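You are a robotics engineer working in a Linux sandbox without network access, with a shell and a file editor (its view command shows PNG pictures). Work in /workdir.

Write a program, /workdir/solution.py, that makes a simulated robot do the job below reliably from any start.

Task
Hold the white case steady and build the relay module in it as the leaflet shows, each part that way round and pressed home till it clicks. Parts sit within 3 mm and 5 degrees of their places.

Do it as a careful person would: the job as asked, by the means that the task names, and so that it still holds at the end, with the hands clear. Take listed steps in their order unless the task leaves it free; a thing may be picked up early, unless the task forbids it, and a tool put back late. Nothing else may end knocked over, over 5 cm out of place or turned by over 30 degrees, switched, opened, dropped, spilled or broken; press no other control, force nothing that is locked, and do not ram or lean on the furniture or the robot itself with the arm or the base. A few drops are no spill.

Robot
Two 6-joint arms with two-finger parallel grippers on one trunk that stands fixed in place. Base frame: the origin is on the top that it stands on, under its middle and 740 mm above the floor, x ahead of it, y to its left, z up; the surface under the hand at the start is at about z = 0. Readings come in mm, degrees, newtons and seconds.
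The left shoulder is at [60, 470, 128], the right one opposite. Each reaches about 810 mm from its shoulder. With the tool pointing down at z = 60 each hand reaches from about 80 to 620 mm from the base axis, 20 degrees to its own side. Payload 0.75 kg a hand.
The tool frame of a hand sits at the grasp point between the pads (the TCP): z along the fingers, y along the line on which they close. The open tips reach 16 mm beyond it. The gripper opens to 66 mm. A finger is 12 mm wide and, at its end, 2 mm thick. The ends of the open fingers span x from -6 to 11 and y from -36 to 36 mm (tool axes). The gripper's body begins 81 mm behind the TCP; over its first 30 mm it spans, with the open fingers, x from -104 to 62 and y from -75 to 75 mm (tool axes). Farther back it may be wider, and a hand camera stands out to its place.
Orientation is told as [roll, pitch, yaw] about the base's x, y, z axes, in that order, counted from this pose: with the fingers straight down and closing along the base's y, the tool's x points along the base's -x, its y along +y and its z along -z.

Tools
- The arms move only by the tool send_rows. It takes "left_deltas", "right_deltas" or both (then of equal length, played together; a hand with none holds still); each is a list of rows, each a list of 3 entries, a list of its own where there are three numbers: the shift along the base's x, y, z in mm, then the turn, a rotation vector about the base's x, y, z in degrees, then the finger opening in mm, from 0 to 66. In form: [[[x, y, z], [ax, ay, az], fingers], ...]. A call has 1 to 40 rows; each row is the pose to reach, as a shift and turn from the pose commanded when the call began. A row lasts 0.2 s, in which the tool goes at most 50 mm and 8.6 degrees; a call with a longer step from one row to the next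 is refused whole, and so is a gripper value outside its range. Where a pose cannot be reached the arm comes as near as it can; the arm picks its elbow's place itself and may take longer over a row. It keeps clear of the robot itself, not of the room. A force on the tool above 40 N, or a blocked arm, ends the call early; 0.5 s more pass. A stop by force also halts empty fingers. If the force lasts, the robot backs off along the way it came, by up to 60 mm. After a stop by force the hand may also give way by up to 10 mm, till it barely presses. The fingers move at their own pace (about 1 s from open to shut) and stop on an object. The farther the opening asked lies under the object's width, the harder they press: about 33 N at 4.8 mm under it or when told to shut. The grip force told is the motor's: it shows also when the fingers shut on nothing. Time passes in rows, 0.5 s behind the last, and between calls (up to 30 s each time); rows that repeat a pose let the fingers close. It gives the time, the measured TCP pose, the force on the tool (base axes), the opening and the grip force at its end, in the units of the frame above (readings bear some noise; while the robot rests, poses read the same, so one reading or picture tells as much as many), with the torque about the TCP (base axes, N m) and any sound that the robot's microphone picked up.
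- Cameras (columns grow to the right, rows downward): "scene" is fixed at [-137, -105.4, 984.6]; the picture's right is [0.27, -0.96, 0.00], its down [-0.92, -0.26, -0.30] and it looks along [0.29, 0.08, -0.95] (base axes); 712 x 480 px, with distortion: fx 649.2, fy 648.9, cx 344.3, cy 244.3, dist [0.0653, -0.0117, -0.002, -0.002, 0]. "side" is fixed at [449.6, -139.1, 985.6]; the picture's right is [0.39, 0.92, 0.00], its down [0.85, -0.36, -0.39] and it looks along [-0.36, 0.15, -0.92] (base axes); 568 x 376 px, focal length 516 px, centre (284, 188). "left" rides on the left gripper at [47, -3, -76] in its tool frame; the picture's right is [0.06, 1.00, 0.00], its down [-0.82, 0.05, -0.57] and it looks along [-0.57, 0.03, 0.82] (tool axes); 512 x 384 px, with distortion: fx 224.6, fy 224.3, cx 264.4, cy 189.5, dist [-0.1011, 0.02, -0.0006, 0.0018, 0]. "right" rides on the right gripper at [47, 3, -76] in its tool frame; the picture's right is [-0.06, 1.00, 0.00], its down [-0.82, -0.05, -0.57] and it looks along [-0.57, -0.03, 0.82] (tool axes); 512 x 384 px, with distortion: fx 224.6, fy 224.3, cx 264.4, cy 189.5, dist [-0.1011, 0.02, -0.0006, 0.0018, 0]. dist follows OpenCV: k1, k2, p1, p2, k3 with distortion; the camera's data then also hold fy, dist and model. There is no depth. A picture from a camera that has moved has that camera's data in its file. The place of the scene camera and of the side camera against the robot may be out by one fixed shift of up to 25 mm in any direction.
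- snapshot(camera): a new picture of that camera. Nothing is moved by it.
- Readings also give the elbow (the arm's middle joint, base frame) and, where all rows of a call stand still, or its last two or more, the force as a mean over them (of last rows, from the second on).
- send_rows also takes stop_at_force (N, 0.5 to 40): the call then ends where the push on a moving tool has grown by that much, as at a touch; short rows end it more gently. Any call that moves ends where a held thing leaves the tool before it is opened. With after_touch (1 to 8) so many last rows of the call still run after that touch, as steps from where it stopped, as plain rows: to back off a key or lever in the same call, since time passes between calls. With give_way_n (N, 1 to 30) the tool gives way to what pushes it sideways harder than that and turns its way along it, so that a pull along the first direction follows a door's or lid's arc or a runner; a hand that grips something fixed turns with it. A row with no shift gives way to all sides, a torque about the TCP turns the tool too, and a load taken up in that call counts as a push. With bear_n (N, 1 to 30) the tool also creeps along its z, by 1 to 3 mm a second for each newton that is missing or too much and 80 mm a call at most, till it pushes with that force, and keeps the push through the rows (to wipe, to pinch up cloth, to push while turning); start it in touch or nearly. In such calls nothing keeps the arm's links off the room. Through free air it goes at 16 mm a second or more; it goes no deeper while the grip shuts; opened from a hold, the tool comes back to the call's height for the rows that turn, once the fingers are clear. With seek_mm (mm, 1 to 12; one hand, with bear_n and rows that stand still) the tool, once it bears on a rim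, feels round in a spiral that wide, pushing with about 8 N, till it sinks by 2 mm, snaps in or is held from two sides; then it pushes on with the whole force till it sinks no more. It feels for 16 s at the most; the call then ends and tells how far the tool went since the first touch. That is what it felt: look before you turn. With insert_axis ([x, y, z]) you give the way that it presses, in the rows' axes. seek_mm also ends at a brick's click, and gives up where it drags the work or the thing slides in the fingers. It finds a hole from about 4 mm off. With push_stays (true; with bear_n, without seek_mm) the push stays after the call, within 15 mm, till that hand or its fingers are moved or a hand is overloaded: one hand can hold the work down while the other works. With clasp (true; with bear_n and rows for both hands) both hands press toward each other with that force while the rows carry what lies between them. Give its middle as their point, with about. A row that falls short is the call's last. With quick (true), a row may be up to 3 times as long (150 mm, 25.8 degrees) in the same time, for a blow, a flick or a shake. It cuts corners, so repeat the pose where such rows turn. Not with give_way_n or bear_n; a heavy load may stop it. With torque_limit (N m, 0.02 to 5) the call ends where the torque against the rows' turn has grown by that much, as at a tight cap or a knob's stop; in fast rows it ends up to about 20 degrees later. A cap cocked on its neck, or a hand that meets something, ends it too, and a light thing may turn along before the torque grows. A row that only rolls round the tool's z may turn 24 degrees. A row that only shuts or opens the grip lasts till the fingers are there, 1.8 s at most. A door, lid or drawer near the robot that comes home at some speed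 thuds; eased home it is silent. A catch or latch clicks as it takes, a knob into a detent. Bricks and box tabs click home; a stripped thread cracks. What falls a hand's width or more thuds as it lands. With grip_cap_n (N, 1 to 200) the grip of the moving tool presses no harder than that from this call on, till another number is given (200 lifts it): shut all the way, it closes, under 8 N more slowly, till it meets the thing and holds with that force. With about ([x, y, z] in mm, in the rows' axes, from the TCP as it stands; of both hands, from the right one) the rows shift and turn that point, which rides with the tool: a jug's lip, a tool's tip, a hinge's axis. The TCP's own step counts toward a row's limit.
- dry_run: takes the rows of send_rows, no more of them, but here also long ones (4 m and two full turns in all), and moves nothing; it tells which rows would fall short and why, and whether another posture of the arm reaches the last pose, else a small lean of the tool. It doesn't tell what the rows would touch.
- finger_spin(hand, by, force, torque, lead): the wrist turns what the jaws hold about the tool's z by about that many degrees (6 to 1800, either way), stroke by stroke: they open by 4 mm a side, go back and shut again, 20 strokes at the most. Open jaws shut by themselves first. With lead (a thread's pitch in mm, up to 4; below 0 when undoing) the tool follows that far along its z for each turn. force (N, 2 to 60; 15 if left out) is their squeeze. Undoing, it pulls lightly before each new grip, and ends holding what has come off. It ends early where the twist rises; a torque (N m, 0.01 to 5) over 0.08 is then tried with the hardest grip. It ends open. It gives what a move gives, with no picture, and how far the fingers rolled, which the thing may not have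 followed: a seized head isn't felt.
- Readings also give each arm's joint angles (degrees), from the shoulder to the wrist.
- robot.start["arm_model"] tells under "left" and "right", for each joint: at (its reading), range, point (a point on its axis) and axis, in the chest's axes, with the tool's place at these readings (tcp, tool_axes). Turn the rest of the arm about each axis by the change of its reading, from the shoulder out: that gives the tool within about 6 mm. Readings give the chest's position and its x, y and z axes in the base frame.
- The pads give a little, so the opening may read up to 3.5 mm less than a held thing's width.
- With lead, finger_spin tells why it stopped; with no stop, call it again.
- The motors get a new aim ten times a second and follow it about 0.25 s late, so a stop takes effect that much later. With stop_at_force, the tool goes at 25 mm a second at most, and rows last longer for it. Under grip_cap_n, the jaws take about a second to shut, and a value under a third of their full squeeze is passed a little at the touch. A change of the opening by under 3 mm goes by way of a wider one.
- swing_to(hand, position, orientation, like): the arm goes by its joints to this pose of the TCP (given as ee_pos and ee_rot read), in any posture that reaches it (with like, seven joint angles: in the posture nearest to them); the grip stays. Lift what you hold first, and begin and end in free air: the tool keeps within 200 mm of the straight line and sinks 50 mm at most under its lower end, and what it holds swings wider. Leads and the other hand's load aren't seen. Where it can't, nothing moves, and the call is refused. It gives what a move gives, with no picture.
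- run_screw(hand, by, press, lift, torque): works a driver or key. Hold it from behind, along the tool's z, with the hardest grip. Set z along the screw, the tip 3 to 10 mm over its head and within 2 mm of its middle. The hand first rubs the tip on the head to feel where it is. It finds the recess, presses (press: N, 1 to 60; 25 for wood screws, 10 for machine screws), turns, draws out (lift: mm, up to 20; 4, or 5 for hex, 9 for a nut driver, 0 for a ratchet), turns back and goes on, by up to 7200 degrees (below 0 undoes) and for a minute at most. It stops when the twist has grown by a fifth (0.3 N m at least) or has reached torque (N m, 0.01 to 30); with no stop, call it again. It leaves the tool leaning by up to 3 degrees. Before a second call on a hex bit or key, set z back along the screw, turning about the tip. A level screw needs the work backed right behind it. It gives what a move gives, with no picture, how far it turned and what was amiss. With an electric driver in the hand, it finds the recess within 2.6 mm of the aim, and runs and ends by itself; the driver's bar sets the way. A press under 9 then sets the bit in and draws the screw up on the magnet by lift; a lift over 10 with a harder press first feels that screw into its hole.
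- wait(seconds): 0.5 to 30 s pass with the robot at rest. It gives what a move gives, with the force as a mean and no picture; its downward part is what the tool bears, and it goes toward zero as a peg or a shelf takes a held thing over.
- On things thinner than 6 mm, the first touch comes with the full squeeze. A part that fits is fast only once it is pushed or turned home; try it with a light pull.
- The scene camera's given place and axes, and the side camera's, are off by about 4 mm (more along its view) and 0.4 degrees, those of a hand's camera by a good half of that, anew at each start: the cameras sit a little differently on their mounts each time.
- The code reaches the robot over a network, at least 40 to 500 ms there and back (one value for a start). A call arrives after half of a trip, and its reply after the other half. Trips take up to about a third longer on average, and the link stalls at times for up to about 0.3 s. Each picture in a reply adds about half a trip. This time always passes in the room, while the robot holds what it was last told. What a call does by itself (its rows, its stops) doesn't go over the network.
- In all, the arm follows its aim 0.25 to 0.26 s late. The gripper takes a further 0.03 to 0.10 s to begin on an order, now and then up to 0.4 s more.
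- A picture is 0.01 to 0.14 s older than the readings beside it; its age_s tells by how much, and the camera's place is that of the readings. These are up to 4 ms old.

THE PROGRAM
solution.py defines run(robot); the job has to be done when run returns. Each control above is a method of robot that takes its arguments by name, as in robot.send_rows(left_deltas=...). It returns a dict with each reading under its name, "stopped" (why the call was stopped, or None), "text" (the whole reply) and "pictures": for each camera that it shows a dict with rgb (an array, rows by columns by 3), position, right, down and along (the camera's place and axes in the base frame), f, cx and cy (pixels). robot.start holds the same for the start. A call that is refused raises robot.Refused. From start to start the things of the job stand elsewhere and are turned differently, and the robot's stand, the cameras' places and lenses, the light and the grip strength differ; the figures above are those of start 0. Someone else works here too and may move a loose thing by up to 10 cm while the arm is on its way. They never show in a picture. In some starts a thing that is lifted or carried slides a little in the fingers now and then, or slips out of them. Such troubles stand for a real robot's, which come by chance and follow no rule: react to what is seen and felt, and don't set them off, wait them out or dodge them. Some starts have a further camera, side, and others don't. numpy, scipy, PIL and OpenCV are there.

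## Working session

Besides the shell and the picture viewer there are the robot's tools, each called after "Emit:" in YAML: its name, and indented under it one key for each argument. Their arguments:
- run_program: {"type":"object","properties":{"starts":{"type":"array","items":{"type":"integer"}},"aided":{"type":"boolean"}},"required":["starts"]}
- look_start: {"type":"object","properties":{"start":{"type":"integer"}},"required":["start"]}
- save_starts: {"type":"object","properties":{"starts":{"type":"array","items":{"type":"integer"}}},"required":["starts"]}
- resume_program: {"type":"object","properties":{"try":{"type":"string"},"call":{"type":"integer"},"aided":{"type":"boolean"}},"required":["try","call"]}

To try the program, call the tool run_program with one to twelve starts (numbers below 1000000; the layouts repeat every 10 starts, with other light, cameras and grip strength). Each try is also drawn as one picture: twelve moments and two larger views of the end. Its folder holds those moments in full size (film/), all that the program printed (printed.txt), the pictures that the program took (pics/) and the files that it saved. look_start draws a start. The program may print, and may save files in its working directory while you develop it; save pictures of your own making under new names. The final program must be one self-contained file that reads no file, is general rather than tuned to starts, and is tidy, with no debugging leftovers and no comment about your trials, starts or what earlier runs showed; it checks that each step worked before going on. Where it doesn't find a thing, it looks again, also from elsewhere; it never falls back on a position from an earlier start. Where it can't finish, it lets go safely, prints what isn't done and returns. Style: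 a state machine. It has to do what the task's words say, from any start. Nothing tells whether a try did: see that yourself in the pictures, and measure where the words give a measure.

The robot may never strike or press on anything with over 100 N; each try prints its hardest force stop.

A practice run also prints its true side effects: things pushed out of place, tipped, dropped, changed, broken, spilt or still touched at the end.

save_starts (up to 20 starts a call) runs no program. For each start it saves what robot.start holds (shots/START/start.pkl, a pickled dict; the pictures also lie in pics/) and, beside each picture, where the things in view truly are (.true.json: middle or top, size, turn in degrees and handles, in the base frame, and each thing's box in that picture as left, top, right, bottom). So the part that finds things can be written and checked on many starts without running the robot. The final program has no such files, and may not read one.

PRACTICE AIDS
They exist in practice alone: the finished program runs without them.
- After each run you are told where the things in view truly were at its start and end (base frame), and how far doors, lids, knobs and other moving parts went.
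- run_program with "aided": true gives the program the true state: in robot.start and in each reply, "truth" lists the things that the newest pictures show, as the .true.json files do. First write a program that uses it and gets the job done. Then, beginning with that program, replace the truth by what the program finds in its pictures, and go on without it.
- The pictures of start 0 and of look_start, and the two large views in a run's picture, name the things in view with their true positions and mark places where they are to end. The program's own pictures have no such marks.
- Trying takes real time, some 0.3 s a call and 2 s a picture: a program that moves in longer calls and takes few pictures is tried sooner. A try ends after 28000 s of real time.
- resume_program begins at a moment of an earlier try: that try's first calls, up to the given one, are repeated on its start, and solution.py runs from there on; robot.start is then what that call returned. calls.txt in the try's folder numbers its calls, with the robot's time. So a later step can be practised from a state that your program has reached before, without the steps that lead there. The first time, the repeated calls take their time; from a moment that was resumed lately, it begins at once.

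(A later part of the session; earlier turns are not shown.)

```bash
cd /workdir; cat src/f_arm.py src/g_world.py dev/exp_head.py
```

```text
# ----------------------------------------------------------------------------
# Moving: each joint sticks until its aim is beyond a band round where it stands.
# ----------------------------------------------------------------------------

USUAL_DROOP = np.array([0, -0.5, 0.2, 0, 0, 0])
STIFFNESS = np.array([2.7, 4.6, 4.8, 1.1, 2.5, 0.28])  # N m a degree


def bend(hand, joints, force, point=None):
    """How far the joints give under a force at the pads, or at a point of what they hold."""
    pose = tcp_at(hand, joints)
    lever = ((pose @ PAD)[:3, 3] if point is None else point) - pose[:3, 3]
    return jacobian(hand, joints).T @ np.r_[np.degrees(force), np.cross(lever, force)] / 1000 / STIFFNESS


class Trouble(Exception):
    """A step did not go as it should."""


class Blocked(Trouble):
    """An arm could not go where it was to go."""


class Arm:
    """One arm. Its joints and pose are what it reads, put right by the joints' offsets; its aim is as sent."""

    def __init__(self, hand, link):
        self.hand, self.link = hand, link
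        self.opening, self.offsets, self.droop = OPEN, np.zeros(6), USUAL_DROOP
        self.given_mount = self.mount = None
        self.read(link.reply)
        self.aim, self.adrift = self.read_pose, True

    @property
    def joints(self):
        return self.reading + self.offsets

    @property
    def pose(self):
        return tcp_at(self.hand, self.joints)

    def read(self, reply):
        pose = shift(*reply[self.hand + '_ee_pos'])
        pose[:3, :3] = Rotation.from_euler('xyz', reply[self.hand + '_ee_rot'], degrees=True).as_matrix()
        self.reading = np.delete(np.array(reply[self.hand + '_joint angles'], float), 2)
        self.read_pose = pose @ FINGERS_DOWN
        rates, error = jacobian(self.hand, self.reading), step_between(tcp_at(self.hand, self.reading), self.read_pose)
        self.reading += np.linalg.solve(rates.T @ rates + 2 * np.eye(6), rates.T @ error)
        self.gap = reply[self.hand + '_opening']
        self.force = np.array(reply.get(self.hand + '_mean force', reply[self.hand + '_contact_force']))

    def solve(self, pose):
        return joints_for(self.hand, pose, self.reading)

    def band(self):
        """Half the friction band of each joint; the shoulder's grows with the arm's reach."""
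        _, fore, wrist, _ = links(self.hand, self.joints)
        reach = sum(norm((frame[:3, 3] - shoulder(self.hand))[:2]) for frame in (fore, wrist)) / 600
        return np.array([0.12, 0.42 + 0.5 * reach, 0.34, 0.12, 0.12, 0.1])

    def lead(self):
        """How far each joint's aim is ahead of it."""
        aimed = self.solve(self.aim)
        return self.droop.copy() if aimed is None else wrapped(aimed - self.reading)

    def play(self, poses, opening=None, free=True, heading=None, **options):
        """Sends the aim through poses, one a row."""
        if opening is not None:
            self.opening = float(np.clip(opening, 0, OPEN))
        before = self.reading
        reply = self.link.send({self: poses}, **options)
        if 'out of reach' in reply['text']:
            self.aim = tcp_at(self.hand, self.reading + self.droop)
        elif free and not reply['stopped']:
            lead, band, moved = self.lead(), self.band(), self.reading - before
            sliding = np.sign(moved if heading is None else heading) * (np.abs(moved) > 0.25)
            self.droop = np.where(sliding, lead - sliding * band, np.clip(self.droop, lead - band, lead + band))
        return reply

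    def grip(self, opening, **options):
        return self.play([self.aim], opening, free=False, **options)

    def aim_at(self, aim, speed=8.0, rest=0, **options):
        """Takes the aim to a pose in short, even rows."""
        step = step_between(self.aim, aim)
        count = min(int(np.ceil(max(norm(step[:3]) / speed, norm(step[3:]) / 3, 1))), 36)
        rows = [stepped(self.aim, step * k / count) for k in range(1, count + 1)]
        return self.play(rows + [aim] * rest, **options)

    def aim_for(self, goal, slack=0.0):
        """The aim that just draws the arm to the goal.

        Wrist joints that are within slack degrees stay, and the stiffer joints make up for them.
        """
        wanted = self.solve(goal)
        if wanted is None:
            raise Blocked(f'the {self.hand} arm cannot reach its goal')
        error = wrapped(wanted - self.joints)
        stays = (np.abs(error) < slack) & (np.arange(6) >= 3)
        if stays.any():
            rates = jacobian(self.hand, self.joints)[:3]
            error[:3] += np.linalg.solve(rates[:, :3], rates[:, stays] @ error[stays])
        pull = np.clip(error / [0.02, 0.1, 0.04, 0.1, 0.1, 0.1], -1, 1)
        lead = np.where(stays, self.lead(), error + self.droop + pull * self.band())
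        return tcp_at(self.hand, self.reading + lead)

    def relax(self):
        """Takes any push off the hand."""
        aim = self.aim_for(self.pose)
        if norm(step_between(self.aim, aim)) > 1:
            self.aim_at(aim, free=False)

    def aim_to_push(self, goal, force):
        """The aim that draws the arm to the goal and there makes its pads push with a force."""
        joints = self.line(goal)[-1]
        onward = np.linalg.solve(jacobian(self.hand, joints), np.r_[unit(force), 0, 0, 0])
        leads = self.droop + self.band() * np.clip(onward / 0.03, -1, 1) + bend(self.hand, joints, force)
        return tcp_at(self.hand, joints - self.offsets + leads)

    def aim_to_stand(self, joints, force=np.zeros(3), point=None):
        """The aim that keeps the arm in a posture while it pushes with a force."""
        return tcp_at(self.hand, joints - self.offsets + self.droop + bend(self.hand, joints, force, point))

    def may_reach(self, pose, opening):
        """Asks the robot, which keeps its hands off its own body by a margin, whether a pose is allowed."""
        joints = joints_for(self.hand, pose)
        step = step_between(self.aim, pose if joints is None else tcp_at(self.hand, joints - self.offsets))
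        reply = self.link.call('dry_run', **{self.hand + '_deltas': [[step[:3].tolist(), step[3:].tolist(), opening]]})
        return 'no clear posture' not in reply['text'] or 'other arm' in reply['text']

    def settle(self, goal, tolerance=0.5, axis=(0, 0, 1), tries=5):
        """Brings the arm to a goal nearby; it may be farther off along the axis than across it."""
        for _ in range(tries):
            error = step_between(self.pose, goal)
            along = error[:3] @ axis
            if max(norm(error[:3] - along * np.array(axis)), abs(along) / 2.5, norm(error[3:]) / 2.5) < tolerance:
                return True
            self.check(self.aim_at(self.aim_for(goal, slack=0.5), rest=1))
        return False

    def check(self, reply):
        if reply['stopped'] or 'out of reach' in reply['text']:
            raise Blocked(f'the {self.hand} arm was held up: {reply["stopped"] or "out of reach"}')
        return reply

    def line(self, goal):
        """Postures along a straight way of the TCP."""
        step = step_between(self.pose, goal)
        count = int(max(norm(step[:3]) / 3, norm(step[3:]), 1)) + 1
        path = [self.joints]
        for share in np.arange(1, count + 1) / count:
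            path.append(joints_for(self.hand, stepped(self.pose, step * share), path[-1]))
            if path[-1] is None:
                raise Blocked(f'the {self.hand} arm cannot reach its goal')

    def swing(self, joints):
        """Goes to a posture nearby by the joints; this also makes the aim known exactly."""
        aimed = joints - self.offsets + USUAL_DROOP
        pose = tcp_at(self.hand, aimed)
        angles = Rotation.from_matrix((pose @ FINGERS_DOWN)[:3, :3]).as_euler('xyz', degrees=True)
        reply = self.link.call('swing_to', hand=self.hand, position=pose[:3, 3].tolist(), orientation=angles.tolist(),
                               like=np.insert(aimed, 2, 0).tolist())
        self.adrift = 'is now the measured' in reply['text']
        self.aim, self.droop = self.read_pose if self.adrift else pose, USUAL_DROOP
        self.check(reply)

    def travel(self, path, opening=None):
        """Runs along a path; where the wrist lies straight, poses do not tell its posture, so there it swings."""
        straight = np.abs(path[:, 4]) < 10
        straight[0] |= self.adrift
        while straight.any() and not straight[straight.argmax():].all():
            first = straight.argmax()
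            last = first + straight[first:].argmin()
            if first > 1:
                self.follow(path[:first], opening)
            self.swing(path[last])
            path, straight = np.r_[[self.joints], path[last:]], np.r_[False, straight[last:]]
        self.follow(path, opening)

    def follow(self, path, opening=None, speed=30.0, **options):
        """Runs along closely spaced postures, easing in and out."""
        heading = np.gradient(path, axis=0)
        pulls = np.clip(heading / (0.05 * np.abs(heading).max() + 1e-9), -1, 1)
        aims = tcp_at(self.hand, path - self.offsets + self.droop + self.band() * pulls)
        ending = np.trunc(pulls[-8:].mean(axis=0) * 1.1)
        steps = [step_between(a, b) for a, b in zip([self.aim, *aims], aims)]
        cost = np.cumsum([max(norm(s[:3]) / speed, norm(s[3:]) / 6.0, 1e-6) for s in steps])
        rows, done = [], 0.0
        while done < cost[-1] - 1e-6:
            done = min(done + min(1.0, 0.4 + 0.6 * done, 0.2 + 0.5 * (cost[-1] - done)), cost[-1])
            k = min(np.searchsorted(cost, done), len(aims) - 1)
            before = cost[k - 1] if k else 0.0
            rows.append(stepped(aims[k - 1] if k else self.aim, steps[k] * (done - before) / (cost[k] - before)))
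        while len(rows) > 40:
            self.check(self.play(rows[:40], opening, free=False))
            rows = rows[40:]
        return self.check(self.play(rows, opening, heading=ending, **options))

    def slide(self, goal, opening=None, speed=14.0, **options):
        return self.follow(self.line(goal), opening, speed, **options)

    def rise(self, height):
        """Goes straight up, as far as the arm reaches."""
        for share in (1, 0.7, 0.4) if height > 5 else ():
            goal = shift(z=share * height) @ self.pose
            if reachable(self.hand, goal, self.joints) is not None:
                return self.slide(goal)


class Link:
    """The robot's controls, keeping both arms' readings up to date."""

    def __init__(self, robot):
        self.robot, self.reply = robot, robot.start
        self.arms = {hand: Arm(hand, self) for hand in HANDS}
        self.fixed_cameras = [camera for camera in ('scene', 'side') if camera in robot.start['pictures']]
        self.clicks = self.pops = 0

    def send(self, aims, **options):
        """Sends the aims of one arm or both through poses, one a row."""
        for arm, poses in aims.items():
            steps = [step_between(arm.aim, pose) for pose in poses]
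            options[arm.hand + '_deltas'] = [[s[:3].tolist(), s[3:].tolist(), arm.opening] for s in steps]
        reply = self.call('send_rows', **options)
        for arm, poses in aims.items():
            arm.aim = poses[-1]
            if 'is now the measured' in reply['text']:
                arm.aim, arm.droop, arm.adrift = arm.read_pose, USUAL_DROOP, True
            arm.adrift |= 'out of reach' in reply['text']
        return reply

    def ramp(self, aims, speed=5.0, rest=1):
        """Takes the aims of both arms to poses nearby, in step."""
        steps = {arm: step_between(arm.aim, aim) for arm, aim in aims.items()}
        count = int(np.clip(max(max(norm(s[:3]) / speed, norm(s[3:]) / 3) for s in steps.values()) + 1, 1, 36))
        shares = np.minimum(np.arange(1, count + rest + 1) / count, 1)
        return self.send({arm: [stepped(arm.aim, step * share) for share in shares] for arm, step in steps.items()})

    def call(self, control, **arguments):
        try:
            reply = getattr(self.robot, control)(**arguments)
        except self.robot.Refused as refusal:
            raise Trouble(f'{control} was refused: {refusal}')
        if 'left_ee_pos' in reply:
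            self.reply = reply
            for arm in self.arms.values():
                arm.read(reply)
        heard = str(reply.get('heard'))
        self.clicks += heard.count('snap') + heard.count('click')
        self.pops += heard.count('pop')
        return reply
# ----------------------------------------------------------------------------
# The chart: things stand upright on the table and stay put, so their sightings
# tell both where they are and how far the joints and the fixed cameras are off.
# ----------------------------------------------------------------------------

JOINT_DOUBT = [1.5, 1.0, 1.0, 1.5, 2.2, 2.5]
CAMERA_DOUBT = [4, 4, 4, 0.4, 0.4, 0.4]
SOURCES = ('left', 'right', 'scene', 'side')
DOUBTS = np.r_[JOINT_DOUBT, JOINT_DOUBT, CAMERA_DOUBT, CAMERA_DOUBT, 14, 14, 14]


class Sighting:
    """The pose of a thing in one view."""

    def __init__(self, view, in_camera):
        self.eye, self.in_camera = view.eye, in_camera
        self.rates = np.stack([step_between(self.pose(), self.eye.pose(0.1 * nudge) @ in_camera) / 0.1
                               for nudge in np.eye(len(self.eye.unknowns))], axis=1)

    def pose(self):
        return self.eye.pose() @ self.in_camera


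class Eye:
    """Where a camera was when it took a picture, by the chart as it stands."""

    def __init__(self, chart, source, given, arm=None):
        self.chart, self.source, self.given, self.arm = chart, source, given, arm
        self.reading = arm.reading if arm else None
        first = 6 * SOURCES.index(source)
        self.unknowns = list(range(first, first + 6)) + ([] if arm else [24, 25, 26])

    def pose(self, nudge=0.0):
        errors = self.chart.errors[self.unknowns] + nudge
        if self.arm:
            return tcp_at(self.source, self.reading + errors) @ self.arm.mount
        return shift(*errors[6:]) @ self.given @ from_twist(errors[:6])


@dataclass
class Site:
    """One stay of a thing on the table."""
    pose: np.ndarray
    size: float
    sightings: list


class Chart:
    def __init__(self, arms):
        self.arms, self.errors, self.sites = arms, np.zeros(len(DOUBTS)), []

    def confirm(self, thing, sighting):
        """Takes in a sighting that agrees with a thing's site, instead of older ones from much the same posture."""
        eye, site, cost = sighting.eye, thing.site, self.improve()
        errors, poses, older = self.errors.copy(), [other.pose.copy() for other in self.sites], site.sightings
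        site.sightings = [sighting] + older
        self.improve()
        agrees = self.improve() < cost + 30
        if agrees:
            site.sightings = [sighting] + [old for old in older if old.eye.source != eye.source
                                           or (eye.arm and np.abs(old.eye.reading - eye.reading).max() > 15)]
        else:
            self.errors, site.sightings = errors, older
            for other, pose in zip(self.sites, poses):
                other.pose[:] = pose
        self.improve()
        return agrees

    def add(self, thing, sighting):
        """Takes in any sighting; where it does not agree, the thing gets a new site."""
        if thing.site is None or not self.confirm(thing, sighting):
            pose = sighting.pose()
            thing.put(None, upright(*pose[:2, 3], thing.floor, yaw_of(pose)))
            thing.site = Site(thing.place, norm(thing.shape.high - thing.shape.low), [sighting])
            self.sites.append(thing.site)
            self.improve()

    def equations(self, site, sighting):
        """A sighting's misfit, and its change with the errors and with the site, all in units of doubt."""
        eye, seen = sighting.eye, sighting.pose()
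        ray = seen[:3, 3] - eye.pose()[:3, 3]
        smallness = norm(ray) / site.size
        along = np.outer(unit(ray), unit(ray))
        weight = np.diag([0, 0, 0, 1 / (0.8 + smallness), 1 / (0.8 + smallness), 1 / (0.8 + 0.2 * smallness)])
        weight[:3, :3] = (np.eye(3) - along) / 2.5 + along / (2.5 + 0.005 * smallness * norm(ray))
        return weight @ step_between(site.pose, seen), weight @ sighting.rates, -weight[:, [0, 1, 5]]

    def improve(self):
        """One step of least squares; gives the misfit that is left."""
        count = len(DOUBTS) + 3 * len(self.sites)
        rows, sides = [np.eye(len(DOUBTS), count) / DOUBTS[:, None]], [-self.errors / DOUBTS]
        for k, site in enumerate(self.sites):
            for sighting in site.sightings:
                misfit, by_errors, by_site = self.equations(site, sighting)
                rows.append(np.zeros((6, count)))
                rows[-1][:, sighting.eye.unknowns] = by_errors
                rows[-1][:, len(DOUBTS) + 3 * k:len(DOUBTS) + 3 * k + 3] = by_site
                sides.append(-misfit)
        rows, sides = np.concatenate(rows), np.concatenate(sides)
        change = np.linalg.lstsq(rows, sides, rcond=None)[0]
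        self.errors += change[:len(DOUBTS)]
        for site, (x, y, yaw) in zip(self.sites, change[len(DOUBTS):].reshape(-1, 3)):
            site.pose[:] = stepped(site.pose, np.array([x, y, 0, 0, 0, yaw]))
        for k, hand in enumerate(HANDS):
            self.arms[hand].offsets = self.errors[6 * k:6 * k + 6].copy()
        return norm(rows @ change - sides) ** 2
import pickle,time,json,glob,traceback,io,os
np.set_printoptions(precision=1,suppress=True,linewidth=200)
class Rec:
    def __init__(s,r):s.r=r;s.start=r.start;s.log=[];s.Refused=r.Refused;s.notes=[];s.base=0;s.t0=time.time()
    def __getattr__(s,n):
        def f(**k):
            r=getattr(s.r,n)(**k);s.log.append((n,k,{**r,'pictures':{c:{**p,'rgb':cv2.imencode('.png',p['rgb'])[1]} for c,p in r.get('pictures',{}).items()}}))
            if s.said() not in([],['taken']):print('  !',len(s.log),s.said())
            return r
        return f
    def said(s):return [x[:260] for x in s.log[-1][2]['text'].split('\n') if not x.startswith(('left_','right_','t:','chest','left j','right j','stops so','hardest'))]
    def save(s):
        pickle.dump((s.start,s.log),open('log.pkl','wb'));pickle.dump(s.notes,open('notes.pkl','wb'))
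def truth_pose(t):return upright(t['centre'][0],t['centre'][1],t['foot_top_z'][0],t['yaw'])
REC=None
def _named():
    N={('shape',k):v for k,v in SHAPES.items()};N.update({('step',s.name):s for s in STEPS});N.update({('grip',k):v for k,v in GRIPS.items()});N.update({('grip',f'pin{k}x'):v for k,v in enumerate(LENGTHWISE)})
    N.update({('state',s.name):s for s in State});N.update({('class',k):v for k,v in globals().items() if isinstance(v,type) and v.__module__==Shape.__module__});N['robot',0]=REC;return N
class Pk(pickle.Pickler):
    def persistent_id(s,o):return s.ids.get(id(o))
class Unpk(pickle.Unpickler):
    def persistent_load(s,p):return _named()[tuple(p.split('|')) if p[-1]!='0' or p.startswith('step') else (p.split('|')[0],0)]
def checkpoint(job,tag):
    n=len(REC.log)+REC.base;keep=job.link.reply,job.trouble;job.link.reply=None
    if job.trouble:job.trouble=(type(job.trouble).__name__,getattr(job.trouble,'thing',None))
    p=Pk(open(f'ck_{n}.pkl','wb'),4);p.ids={id(v):f'{k[0]}|{k[1]}' for k,v in _named().items()}
    if not os.path.exists(f'ck_{n}.done'):p.dump(job)
    job.link.reply,job.trouble=keep;print('CK',n,f'({len(REC.log)})',tag,f'{time.time()-REC.t0:.0f}s')
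def restore(run,n):
    job=Unpk(open(glob.glob(f'/workdir/runs/{run}*/ck_{n}.pkl')[0],'rb')).load();REC.base=n;job.link.reply=REC.start
    if job.trouble:k,t=job.trouble;job.trouble=globals()[k](t or 'earlier')
    for k,v in vars(Job(REC)).items():vars(job).setdefault(k,v)
    if isinstance(job.done,list):
        job.done={n:next(t for t in job.things.values() if t.host is job.case and np.allclose(t.place,s.home)) for n,s in zip(job.done,STEPS)};job.step=STEPS[min(len(job.done),13)]
    for t in job.things.values():vars(t).setdefault('astray',False);vars(t).setdefault('floor',12. if t.kind=='board' else 0.)
    return job
_measure=Bench.measure
def measure(job,view,thing,level,guess=None):
    g=thing.pose(view.eye.arm) if guess is None else guess
    f=_measure(job,view,thing,level,guess);e=f.edges
    if VERBOSE>(guess is not None):print('   see',len(REC.log),thing.name,f'sup {f.support:.2f} n {f.count}',to_twist(inverse(g@shift(*thing.shape.middle))@f.seen@shift(*thing.shape.middle)).round(1),f'tilt {tilt_of(f.seen):.1f} z {f.seen[2,3]:.1f}')
    call=max([i for i,x in enumerate(REC.log) if x[0]=='snapshot' and x[1]['camera']==view.eye.source],default=-1)
    if e is not None:REC.notes.append(dict(call=call,name=thing.name,kind=thing.kind,pose=f.pose,guess=inverse(view.pose)@g,held=isinstance(thing.host,Arm),cam=view.given,mount=view.eye.arm and view.eye.arm.mount,given_mount=view.eye.arm and view.eye.arm.given_mount,support=f.support,a=view.project(apply(f.pose,e.points-e.halves*.5)).astype('f2'),b=view.project(apply(f.pose,e.points+e.halves*.5)).astype('f2'),w=e.weight.astype('f2')))
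    return f
Bench.measure=measure
_rate=Bench.rate
def rate(job,view,thing,guess):
    f=_rate(job,view,thing,guess)
    if VERBOSE:print(f'   rate {len(REC.log)} {view.eye.source} {thing.name} q {f.quality:.2f} sup {f.support:.2f} at',f.seen[:3,3].round(0),f'{yaw_of(f.seen):.0f} tilt {tilt_of(f.seen):.1f}')
    return f
Bench.rate=rate
_offset=Worker.offset
def offset(job,step,part):
    o=_offset(job,step,part)
    if VERBOSE:a=part.host;print(f'  offset {len(REC.log)} {o[0]:.1f}',o[1],o[2],'F',a.force,'case',job.case.pose(a)[:3,3],f'{yaw_of(job.case.pose(a)):.1f}',job.holder.force if job.hold else '')
    return o
Worker.offset=offset
def desc(G):
    return f"y{yaw_of(G@FINGERS_DOWN):.0f}p{np.degrees(np.arcsin(G[:3,2]@(turn(z=yaw_of(G@FINGERS_DOWN))[:3,0])))*-1:.0f}" if G is not None else '-'
def _wrap(name):
    f=getattr(Job,name)
    def g(job):
        if name!='on_survey':checkpoint(job,name[3:].upper()+' '+(job.step.name if job.step else ''))
        if STOP(job):return State.END
        out=f(job)
        if name=='on_choose' and job.plan.take:P=job.plan;print(f'  plan {P.score:.0f} take {P.take.score:.0f} {P.take.thing.name} {desc(P.take.grasp)} hold {P.hold.score:.0f} {desc(P.hold.grasp)} x {P.hold.grip.middle}')
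        if name in('on_find','on_finish','on_make_room'):report(job)
        return out
    setattr(Job,name,g)
for _n in [n for n in vars(Job) if n.startswith('on_')]:_wrap(_n)
STOP=lambda job:False
VERBOSE=1
def from_truth(job,T):
    n=0
    for t in T:
        k=t['name'].split()[-1]
        if k in('case','board','hood','leaflet'):job.things[k].place=truth_pose(t)
        if k=='display':job.tray.place=truth_pose(t)@shift(-67,30,-5)
        if k=='plug':job.plugs[n].place=truth_pose(t);n+=1
    job.things['rails'].place=job.things['board'].place@shift(z=-12)
def report(job):
    print(' chart',job.chart.errors[:12],job.chart.errors[24:],[(t.name,*[round(float(x)) for x in(*t.place[:2,3],yaw_of(t.place))]) for t in job.known() if t.host is None and t.kind!='rails'])
class Tee:
    def __init__(s):s.f=open('trace.txt','w');s.o=sys.stdout
    def write(s,x):
        s.f.write(x);s.f.flush();s.line=getattr(s,'line','')+x
        if s.line.endswith('\n'):
            if not s.line.startswith((' ','CK')) or 'pop' in s.line or ('stopped' in s.line and 'seek' not in s.line and 'sank' not in s.line):s.o.write(s.line)
            s.line=''
    def flush(s):pass
def main(r):Job(r).run()
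def run(robot):
    global REC
    REC=r=Rec(robot);sys.stdout=Tee()
    try:main(r)
    except Exception:print(traceback.format_exc(limit=-4).replace('\n','\n.'))
    finally:print(f'real {time.time()-r.t0:.0f}s cpu {time.process_time():.0f}s');sys.stdout=sys.stdout.o;r.save()
```

```bash
cd /workdir; cat src/a_geom.py src/b_solid.py src/e_kin.py
```

```text
import itertools
from contextlib import contextmanager
from dataclasses import dataclass
from enum import Enum

import cv2
import numpy as np
from scipy.spatial import ConvexHull, cKDTree
from scipy.spatial.distance import cdist
from scipy.spatial.transform import Rotation

# ----------------------------------------------------------------------------
# Poses: 4 x 4 matrices in mm; angles in degrees.
# ----------------------------------------------------------------------------


def shift(x=0.0, y=0.0, z=0.0):
    pose = np.eye(4)
    pose[:3, 3] = x, y, z
    return pose


def turn(x=0.0, y=0.0, z=0.0):
    pose = np.eye(4)
    pose[:3, :3] = cv2.Rodrigues(np.radians([float(x), float(y), float(z)]))[0]
    return pose


def inverse(pose):
    back = np.eye(4)
    back[:3, :3] = pose[:3, :3].T
    back[:3, 3] = -pose[:3, :3].T @ pose[:3, 3]
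    return back


def apply(pose, points):
    return np.asarray(points, float) @ pose[:3, :3].T + pose[:3, 3]


def from_twist(twist):
    """The pose of a shift and a rotation vector, given as six numbers."""
    return shift(*twist[:3]) @ turn(*twist[3:])


def to_twist(pose):
    return np.r_[pose[:3, 3], Rotation.from_matrix(pose[:3, :3]).as_rotvec(degrees=True)]


def step_between(start, end):
    """Shift and turn from one pose to another, in the axes they are given in."""
    angles = Rotation.from_matrix(end[:3, :3] @ start[:3, :3].T).as_rotvec(degrees=True)
    return np.r_[end[:3, 3] - start[:3, 3], angles]


def stepped(pose, step):
    return shift(*(pose[:3, 3] + step[:3])) @ turn(*step[3:]) @ shift(*-pose[:3, 3]) @ pose


def yaw_of(pose):
    return np.degrees(np.arctan2(pose[1, 0], pose[0, 0]))


def tilt_of(pose):
    return np.degrees(np.arccos(np.clip(pose[2, 2], -1, 1)))


def wrapped(angle):
    return (angle + 180) % 360 - 180


def upright(x, y, z, yaw):
    return shift(x, y, z) @ turn(z=yaw)


def norm(vector):
    return float(np.linalg.norm(vector))


# ----------------------------------------------------------------------------
# Solid models: convex pieces with a colour each, which rays can be cast at.
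# ----------------------------------------------------------------------------

COLOURS = {
    'table': (122, 154, 178), 'white': (228, 228, 226), 'key': (222, 70, 56),
    'pcb': (44, 106, 62), 'header': (74, 160, 80), 'socket': (60, 58, 62),
    'hole': (30, 30, 32), 'fins': (215, 215, 220), 'hood': (184, 186, 192),
    'band': (44, 96, 186), 'ink': (55, 55, 58), 'tray': (62, 61, 66),
    'orange': (226, 122, 38), 'blue': (44, 86, 180), 'silver': (175, 176, 182),
    'red': (170, 40, 36), 'yellow': (216, 184, 40), 'label': (225, 225, 228),
    'gold': (200, 160, 70), 'black': (48, 47, 52), 'screen': (150, 178, 145),
    'plug': (74, 165, 84), 'screw': (150, 150, 150), 'finger': (30, 31, 33),
}
NAMES = list(COLOURS)
PALETTE = np.array([COLOURS[name] for name in NAMES], np.float32)
SIDE_SHADE = 0.62
MAX_PLANES = 12


def prism(outline, z0, z1, colour):
    """A convex, counter-clockwise outline raised from z0 to z1."""
    outline = np.array(outline, float)
    after = np.roll(outline, -1, axis=0)
    normals = (after - outline)[:, ::-1] * [1, -1]
    normals /= np.linalg.norm(normals, axis=1, keepdims=True)
    planes = [[0, 0, 1, z1], [0, 0, -1, -z0]]
    planes += [[n[0], n[1], 0, n @ p] for n, p in zip(normals, outline)]
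    edges = [[[*p, z1], [*q, z1]] for p, q in zip(outline, after)]
    if z1 - z0 > 0.5:
        edges += [[[*p, z0], [*q, z0]] for p, q in zip(outline, after)]
        edges += [[[*p, z0], [*p, z1]] for p in outline]
    return np.array(planes, float), np.array(edges, float), colour


def box(x0, x1, y0, y1, z0, z1, colour):
    (x0, x1), (y0, y1) = sorted((x0, x1)), sorted((y0, y1))
    return prism([(x0, y0), (x1, y0), (x1, y1), (x0, y1)], z0, z1, colour)


def patch(x0, x1, y0, y1, z, colour):
    return box(x0, x1, y0, y1, z, z + 0.05, colour)


def dot(x, y, radius, z, colour):
    angles = np.radians(np.arange(8) * 45 + 22.5)
    return prism(np.c_[x + radius * np.cos(angles), y + radius * np.sin(angles)], z, z + 0.05, colour)


def loft(first, second, colour):
    """The convex body between two rings of as many corners."""
    first, second = np.array(first, float), np.array(second, float)
    planes = np.unique((ConvexHull(np.r_[first, second]).equations * [1, 1, 1, -1]).round(5), axis=0)
    edges = np.stack([np.r_[first, second, first],
                      np.r_[np.roll(first, 1, axis=0), np.roll(second, 1, axis=0), second]], axis=1)
    return planes, edges, colour


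class Shape:
    """Convex pieces, with their edges cut into short lengths."""

    def __init__(self, pieces, spacing=5.0):
        self.planes = np.zeros((len(pieces), MAX_PLANES, 4), np.float32)
        self.planes[:, :, 3] = 1
        for k, (planes, _, _) in enumerate(pieces):
            self.planes[k, :len(planes)] = planes
        self.colours = np.array([NAMES.index(colour) for _, _, colour in pieces])
        self.edges = np.concatenate([edges for _, edges, _ in pieces])
        spans = self.edges[:, 1] - self.edges[:, 0]
        counts = np.maximum(1, np.round(np.linalg.norm(spans, axis=1) / spacing)).astype(int)
        self.edge_of = np.repeat(np.arange(len(counts)), counts)
        self.along = np.concatenate([(np.arange(n) + 0.5) / n for n in counts])
        self.points = self.edges[self.edge_of, 0] + spans[self.edge_of] * self.along[:, None]
        self.halves = (spans / counts[:, None] / 2)[self.edge_of]
        corners = self.edges.reshape(-1, 3)
        self.low, self.high = corners.min(axis=0), corners.max(axis=0)
        self.middle = (self.low + self.high) / 2


def cast(bodies, origin, rays):
    """First hits of rays on (shape, pose) pairs: depth, colour number and normal."""
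    depth = np.full(len(rays), np.inf, np.float32)
    colour = np.full(len(rays), NAMES.index('table'))
    normal = np.zeros((len(rays), 3), np.float32)
    for shape, pose in bodies:
        start = apply(inverse(pose), origin).astype(np.float32)
        local = (rays @ pose[:3, :3]).astype(np.float32) + np.float32(1e-9)
        low, high = (shape.low - 0.1 - start) / local, (shape.high + 0.1 - start) / local
        near = np.flatnonzero(np.minimum(low, high).max(axis=1) < np.maximum(low, high).min(axis=1))
        if not len(near):
            continue
        planes = shape.planes.transpose(1, 0, 2)
        slope = planes[:, :, :3] @ local[near].T + np.float32(1e-12)
        reach = (planes[:, :, 3] - planes[:, :, :3] @ start)[:, :, None] / slope
        entries = np.where(slope < 0, reach, -np.inf)
        enter, leave = entries.max(axis=0), np.where(slope > 0, reach, np.inf).min(axis=0)
        enter = np.where((enter < leave) & (enter > 0), enter, np.inf)
        piece, index = enter.argmin(axis=0), np.arange(len(near))
        closer = enter[piece, index] < depth[near]
        piece, index = piece[closer], index[closer]
        face = entries[:, piece, index].argmax(axis=0)
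        depth[near[index]] = enter[piece, index]
        colour[near[index]] = shape.colours[piece]
        normal[near[index]] = shape.planes[piece, face, :3] @ pose[:3, :3].T
    return depth, colour, normal


# ----------------------------------------------------------------------------
# Arms: kinematics, the room they take, and ways round obstacles.
# ----------------------------------------------------------------------------

HANDS = ('left', 'right')
FINGERS_DOWN = np.diag([-1.0, 1.0, -1.0, 1.0])
UPPER_ARM, FOREARM, WRIST_TO_TCP = np.array([59.55, 0.0, 300.0]), 300.0, 199.7
JOINT_LOW = np.array([-170.0, -60.0, 12.0, -150.0, -100.0, -172.0])
JOINT_HIGH = np.array([170.0, 68.0, 172.0, 150.0, 123.0, 172.0])
OPEN = 66.0
PAD = shift(3, 0, 10)


def mirror(hand):
    return 1.0 if hand == 'right' else -1.0


def shoulder(hand):
    return np.array([60.0, -470.0 * mirror(hand), 128.0])


def hinge(axis, angles):
    """Turns about a coordinate axis, for any array of angles."""
    angles = np.radians(angles)
    poses = np.zeros(np.shape(angles) + (4, 4)) + np.eye(4)
    i, j = (axis + 1) % 3, (axis + 2) % 3
    poses[..., i, i] = poses[..., j, j] = np.cos(angles)
    poses[..., j, i], poses[..., i, j] = np.sin(angles), -np.sin(angles)
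    return poses


def links(hand, joints):
    """Frames of the upper arm, the forearm, the wrist and the TCP, for one posture or many."""
    sign, angle = mirror(hand), np.asarray(joints, float).T
    upper = shift(*shoulder(hand)) @ hinge(2, sign * angle[0]) @ hinge(1, angle[1])
    fore = upper @ shift(*UPPER_ARM) @ hinge(1, angle[2] - 90) @ hinge(0, sign * angle[3])
    wrist = fore @ shift(FOREARM) @ hinge(1, angle[4])
    return upper, fore, wrist, wrist @ hinge(0, sign * angle[5]) @ shift(WRIST_TO_TCP) @ hinge(1, 90)


def tcp_at(hand, joints):
    return links(hand, joints)[3]


def joints_for(hand, pose, near=np.zeros(6)):
    """Joint angles for a TCP pose, elbow up, the forearm rolled as in near; None if too far."""
    sign = mirror(hand)
    wrist = pose[:3, 3] - WRIST_TO_TCP * pose[:3, 2] - shoulder(hand)
    upper, reach = norm(UPPER_ARM), norm(wrist)
    if not 20 < reach < upper + FOREARM - 0.1:
        return None
    offset = np.arctan2(UPPER_ARM[0], UPPER_ARM[2])
    at_shoulder = np.arccos((upper ** 2 + reach ** 2 - FOREARM ** 2) / (2 * upper * reach))
    at_elbow = np.arccos((upper ** 2 + FOREARM ** 2 - reach ** 2) / (2 * upper * FOREARM))
    pan, lean, bend = np.degrees([np.arctan2(wrist[1], wrist[0]),
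                                  np.arctan2(norm(wrist[:2]), wrist[2]) - at_shoulder - offset,
                                  np.pi - at_elbow + offset])
    rest = (inverse(turn(z=pan) @ turn(y=lean + bend - 90)) @ pose @ turn(y=-90))[:3, :3]
    roll, pitch, spin = np.degrees([np.arctan2(rest[1, 0], -rest[2, 0]),
                                    np.arccos(np.clip(rest[0, 0], -1, 1)),
                                    np.arctan2(rest[0, 1], rest[0, 2])])
    joints = np.array([sign * pan, lean, bend, sign * roll, pitch, sign * spin])
    if abs(wrapped(joints[3] - near[3])) > 90:
        joints[3:] = wrapped(joints[3] + 180), -pitch, wrapped(joints[5] + 180)
    return joints


def reachable(hand, pose, near=np.zeros(6)):
    """Joint angles for a pose, if they lie within the joints' working ranges."""
    joints = joints_for(hand, pose, near)
    return joints if joints is not None and ((joints > JOINT_LOW) & (joints < JOINT_HIGH)).all() else None


def postures_for(hand, poses, near=np.zeros(6)):
    """Joint angles for the poses in turn, as far as they can be reached."""
    return list(itertools.takewhile(lambda joints: joints is not None, (reachable(hand, pose, near) for pose in poses)))


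def jacobian(hand, joints):
    """TCP shift (mm) and turn (degrees) for a degree of each joint."""
    here = tcp_at(hand, joints)
    return np.stack([step_between(here, there) / 0.01 for there in tcp_at(hand, joints + 0.01 * np.eye(6))], axis=1)


def pointing(position, yaw=0.0, pitch=0.0, roll=0.0):
    """A TCP pose with the fingers down, then leant in its own axes."""
    return shift(*position) @ turn(z=yaw) @ FINGERS_DOWN @ turn(y=pitch) @ turn(x=roll)


def beads(first, last, count):
    """Balls (x, y, z, radius) in a row."""
    return np.linspace(first, last, count)


def twins(*balls):
    """Balls with their mirror images across y."""
    return np.r_[np.array(balls, float), np.array(balls) * [1, -1, 1, 1]]


UPPER_BALLS = np.r_[beads([0, 0, 100, 28], [0, 0, 260, 28], 5), twins([0, 28, 300, 26], [60, 22, 300, 28])]
FORE_BALLS = np.r_[beads([45, 0, 0, 28], [150, 0, 0, 26], 4), [[186, 0, 0, 33], [258, 0, -14, 32]],
                   twins([229, 23, -3, 31], [262, 9, 10, 22], [298, 11, 3, 24])]
WRIST_BALLS = twins([9, 10, -3, 23], [37, 10, 11, 26], [58, 11, 16, 23], [42, 7, -19, 20])
HAND_BALLS = np.r_[beads([10, -64, -94, 15], [10, 64, -94, 15], 7), beads([-11, -65, -94, 15], [-11, 65, -94, 15], 7),
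                   [[0, 0, -130, 32], [-42, 0, -122, 18], [50, 0, -81, 14], [32, 0, -98, 12]],
                   twins([-78, 7, -121, 14], [-98, 12, -112, 15])]
TIP_BALLS = np.array([[x, y, z, r] for z, y, r, xs in ((14.5, 1.5, 1.5, (-0.3, 6.9)), (10.5, 1.5, 1.5, (-1.5, 7.6)),
                                                       (6, 2, 2, (-2.3, 7.8)), (1, 3, 3, (-2.8, 7.7)),
                                                       (-6, 4.5, 4.5, (-3.5, 7.5)), (-16, 8, 7.5, (-4, 7)))
                      for x in xs])
ROOT_BALLS = np.array([[-6, 14, -33, 12], [9, 14, -33, 12], [-8, 22, -55, 17], [10, 22, -55, 18]], float)


def both_fingers(balls, opening):
    return twins(*balls + [0, opening / 2, 0, 0])


def hand_balls(opening):
    return np.r_[HAND_BALLS, both_fingers(np.r_[TIP_BALLS, ROOT_BALLS], opening)]


def placed(frames, balls):
    """Balls carried into the base frame by one frame or many."""
    centres = balls[:, :3] @ np.swapaxes(frames[..., :3, :3], -1, -2) + frames[..., None, :3, 3]
    return np.concatenate([centres, np.broadcast_to(balls[:, 3:], centres.shape[:-1] + (1,))], axis=-1)


def arm_balls(hand, joints, tool_balls):
    groups = UPPER_BALLS, FORE_BALLS, WRIST_BALLS, tool_balls
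    return np.concatenate([placed(frame, balls) for frame, balls in zip(links(hand, joints), groups)], axis=-2)


POST_BALLS = np.r_[[[0, 0, 14, 50], [0, 0, 36, 49], [0, 0, 74, 40]], beads([-10, 0, 115, 23], [-198, 0, 640, 23], 24)]
BASE_BALLS = np.array([[60 + x, y, z, r] for y in (-470, 470)
                       for x, z, r in ((0, 15, 66), (0, 60, 66), (0, 130, 60), (-140, 30, 70))])
SHOULDER_BALLS = twins([60, 470, 128, 135])
NO_BALLS = np.zeros((0, 4))
BASE_PLATES = [(shift(60, y) @ turn(z=yaw), np.array([-102.0, -42, 0]), np.array([102.0, 42, 78]))
               for y in (-470, 470) for yaw in (0, 45, 90, 135)]
WALL_Y = 597.0
MARGIN, ARM_GAP = 25.0, 8.0
WAYS_OUT = [unit(np.array([0.0, 0, 1]))] + [unit(np.array([np.cos(angle), np.sin(angle), rise]))
                                            for rise in (2.5, 0.9, 0.15) for angle in np.radians(np.arange(0, 360, 45))]


def ball_gaps(balls, others):
    nearest = (cdist(balls[..., :3].reshape(-1, 3), others[:, :3]) - others[:, 3]).min(axis=1, initial=np.inf)
    return nearest.reshape(balls.shape[:-1]) - balls[..., 3]


def box_gaps(balls, boxes):
    centres, gaps = balls[..., :3].reshape(-1, 3).T.copy(), np.inf
    for pose, low, high in boxes:
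        local = pose[:3, :3].T @ (centres - apply(pose, (low + high) / 2)[:, None])
        beyond = np.abs(local) - (high - low)[:, None] / 2
        gaps = np.minimum(gaps, np.sqrt((np.maximum(beyond, 0) ** 2).sum(axis=0)) + np.minimum(beyond.max(axis=0), 0))
    return (gaps - balls[..., 3].ravel()).reshape(balls.shape[:-1])


class Room:
    """What one arm, with what it holds, has to keep clear of."""

    def __init__(self, hand, tool_balls, boxes, balls=NO_BALLS, load_balls=NO_BALLS):
        self.hand, self.tool_balls, self.loaded = hand, np.r_[tool_balls, load_balls], len(load_balls)
        self.boxes, self.balls = BASE_PLATES + boxes, np.r_[POST_BALLS, BASE_BALLS, balls]

    def clearance(self, postures):
        """The least gap in mm for each posture."""
        whole = arm_balls(self.hand, np.atleast_2d(postures), self.tool_balls)
        upper_arm, balls = np.split(whole, [len(UPPER_BALLS)], axis=1)
        gripper = whole[:, -len(self.tool_balls):]
        gaps = np.minimum(np.minimum(ball_gaps(balls, self.balls), box_gaps(balls, self.boxes)),
                          balls[..., 2] - balls[..., 3])
        if self.loaded:
            gaps[:, -self.loaded:] = np.minimum(gaps[:, -self.loaded:], ball_gaps(balls[:, -self.loaded:], SHOULDER_BALLS))
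        own = np.linalg.norm(gripper[:, :, None, :3] - upper_arm[:, None, :, :3], axis=-1)
        own = own - gripper[:, :, None, 3] - upper_arm[:, None, :, 3]
        return np.min([gaps.min(axis=1), (WALL_Y - whole[..., 1] - whole[..., 3]).min(axis=1), own.min(axis=(1, 2))],
                      axis=0)

    def way_out(self, start, margin=MARGIN):
        """Postures that lead from a tight spot to where there is more room, upward where that will do."""
        path, lengths = [start], np.arange(6, 73, 6)
        for _ in range(3):
            here, pose, best = self.clearance(path[-1])[0], tcp_at(self.hand, path[-1]), (1.0, [])
            for way in WAYS_OUT if here < margin - 2 else ():
                leg = postures_for(self.hand, [shift(*way * length) @ pose for length in lengths], path[-1])
                gaps = self.clearance([path[-1], *leg])
                dips = np.maximum.accumulate(np.maximum(min(here, 12) - gaps, 0))
                gains = np.minimum(gaps, margin) - here - 8 * dips - np.r_[0, lengths][:len(gaps)] * (0.16 - 0.14 * way[2])
                best = max(best, (gains.max(), leg[:gains.argmax()]), key=lambda pair: pair[0])
            path += best[1]
        return path

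    def route(self, start, goal):
        """Postures from start to goal: out of any tight spot, through free air, and in again."""
        out, back = self.way_out(start), self.way_out(goal)
        for first, last, margin in ((out, back, MARGIN), ([start], [goal], MARGIN), (out, back, MARGIN / 2)):
            corners = self.crossing(first[-1], last[-1], margin)
            if corners is not None:
                return spaced([*first, *corners, *last[::-1]])
        return None

    def crossing(self, start, goal, margin):
        """Corners of a way from start to goal that keeps the margin, or as much of it as the two ends allow."""
        ends = np.minimum(self.clearance([start, goal]) - 2, margin)
        random = np.random.default_rng(1)

        def raised(joints, height):
            pose = shift(*random.normal(size=2) * height / 4, height) @ tcp_at(self.hand, joints)
            found = reachable(self.hand, pose, joints)
            return joints if found is None or abs(found[5] - joints[5]) > 90 else found

        def is_free(path):
            spots = tcp_at(self.hand, path)[:, :3, 3]
            away = np.linalg.norm(spots[:, None] - spots[[0, -1]], axis=2)
            needed = np.minimum((ends + 0.15 * away).min(axis=1), margin)
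            return all((self.clearance(path[k::5]) >= needed[k::5]).all() for k in range(min(5, len(path))))

        for attempt in range(160):
            heights = random.uniform(0.3, 1, size=2) * min(40 + 15 * attempt, 260)
            corners = [raised(start, heights[0]), raised(goal, heights[1])] if attempt else []
            if attempt > 12 and attempt % 2:
                middle = np.mean(corners, axis=0) + random.normal(size=6) * [15, 10, 10, 8, 15, 50]
                corners.insert(1, np.clip(middle, JOINT_LOW, JOINT_HIGH))
            if is_free(spaced([start, *corners, goal])):
                return corners
        return None


def spaced(corners):
    """Postures at most 1.5 degrees apart along straight lines between the corners."""
    rates = np.array([1, 1, 1, 0.6, 0.6, 0.4]) / 1.5
    return np.concatenate([corners[:1]] + [np.linspace(a, b, int(np.abs((b - a) * rates).max()) + 2)[1:]
                                           for a, b in zip(corners, corners[1:])])
```

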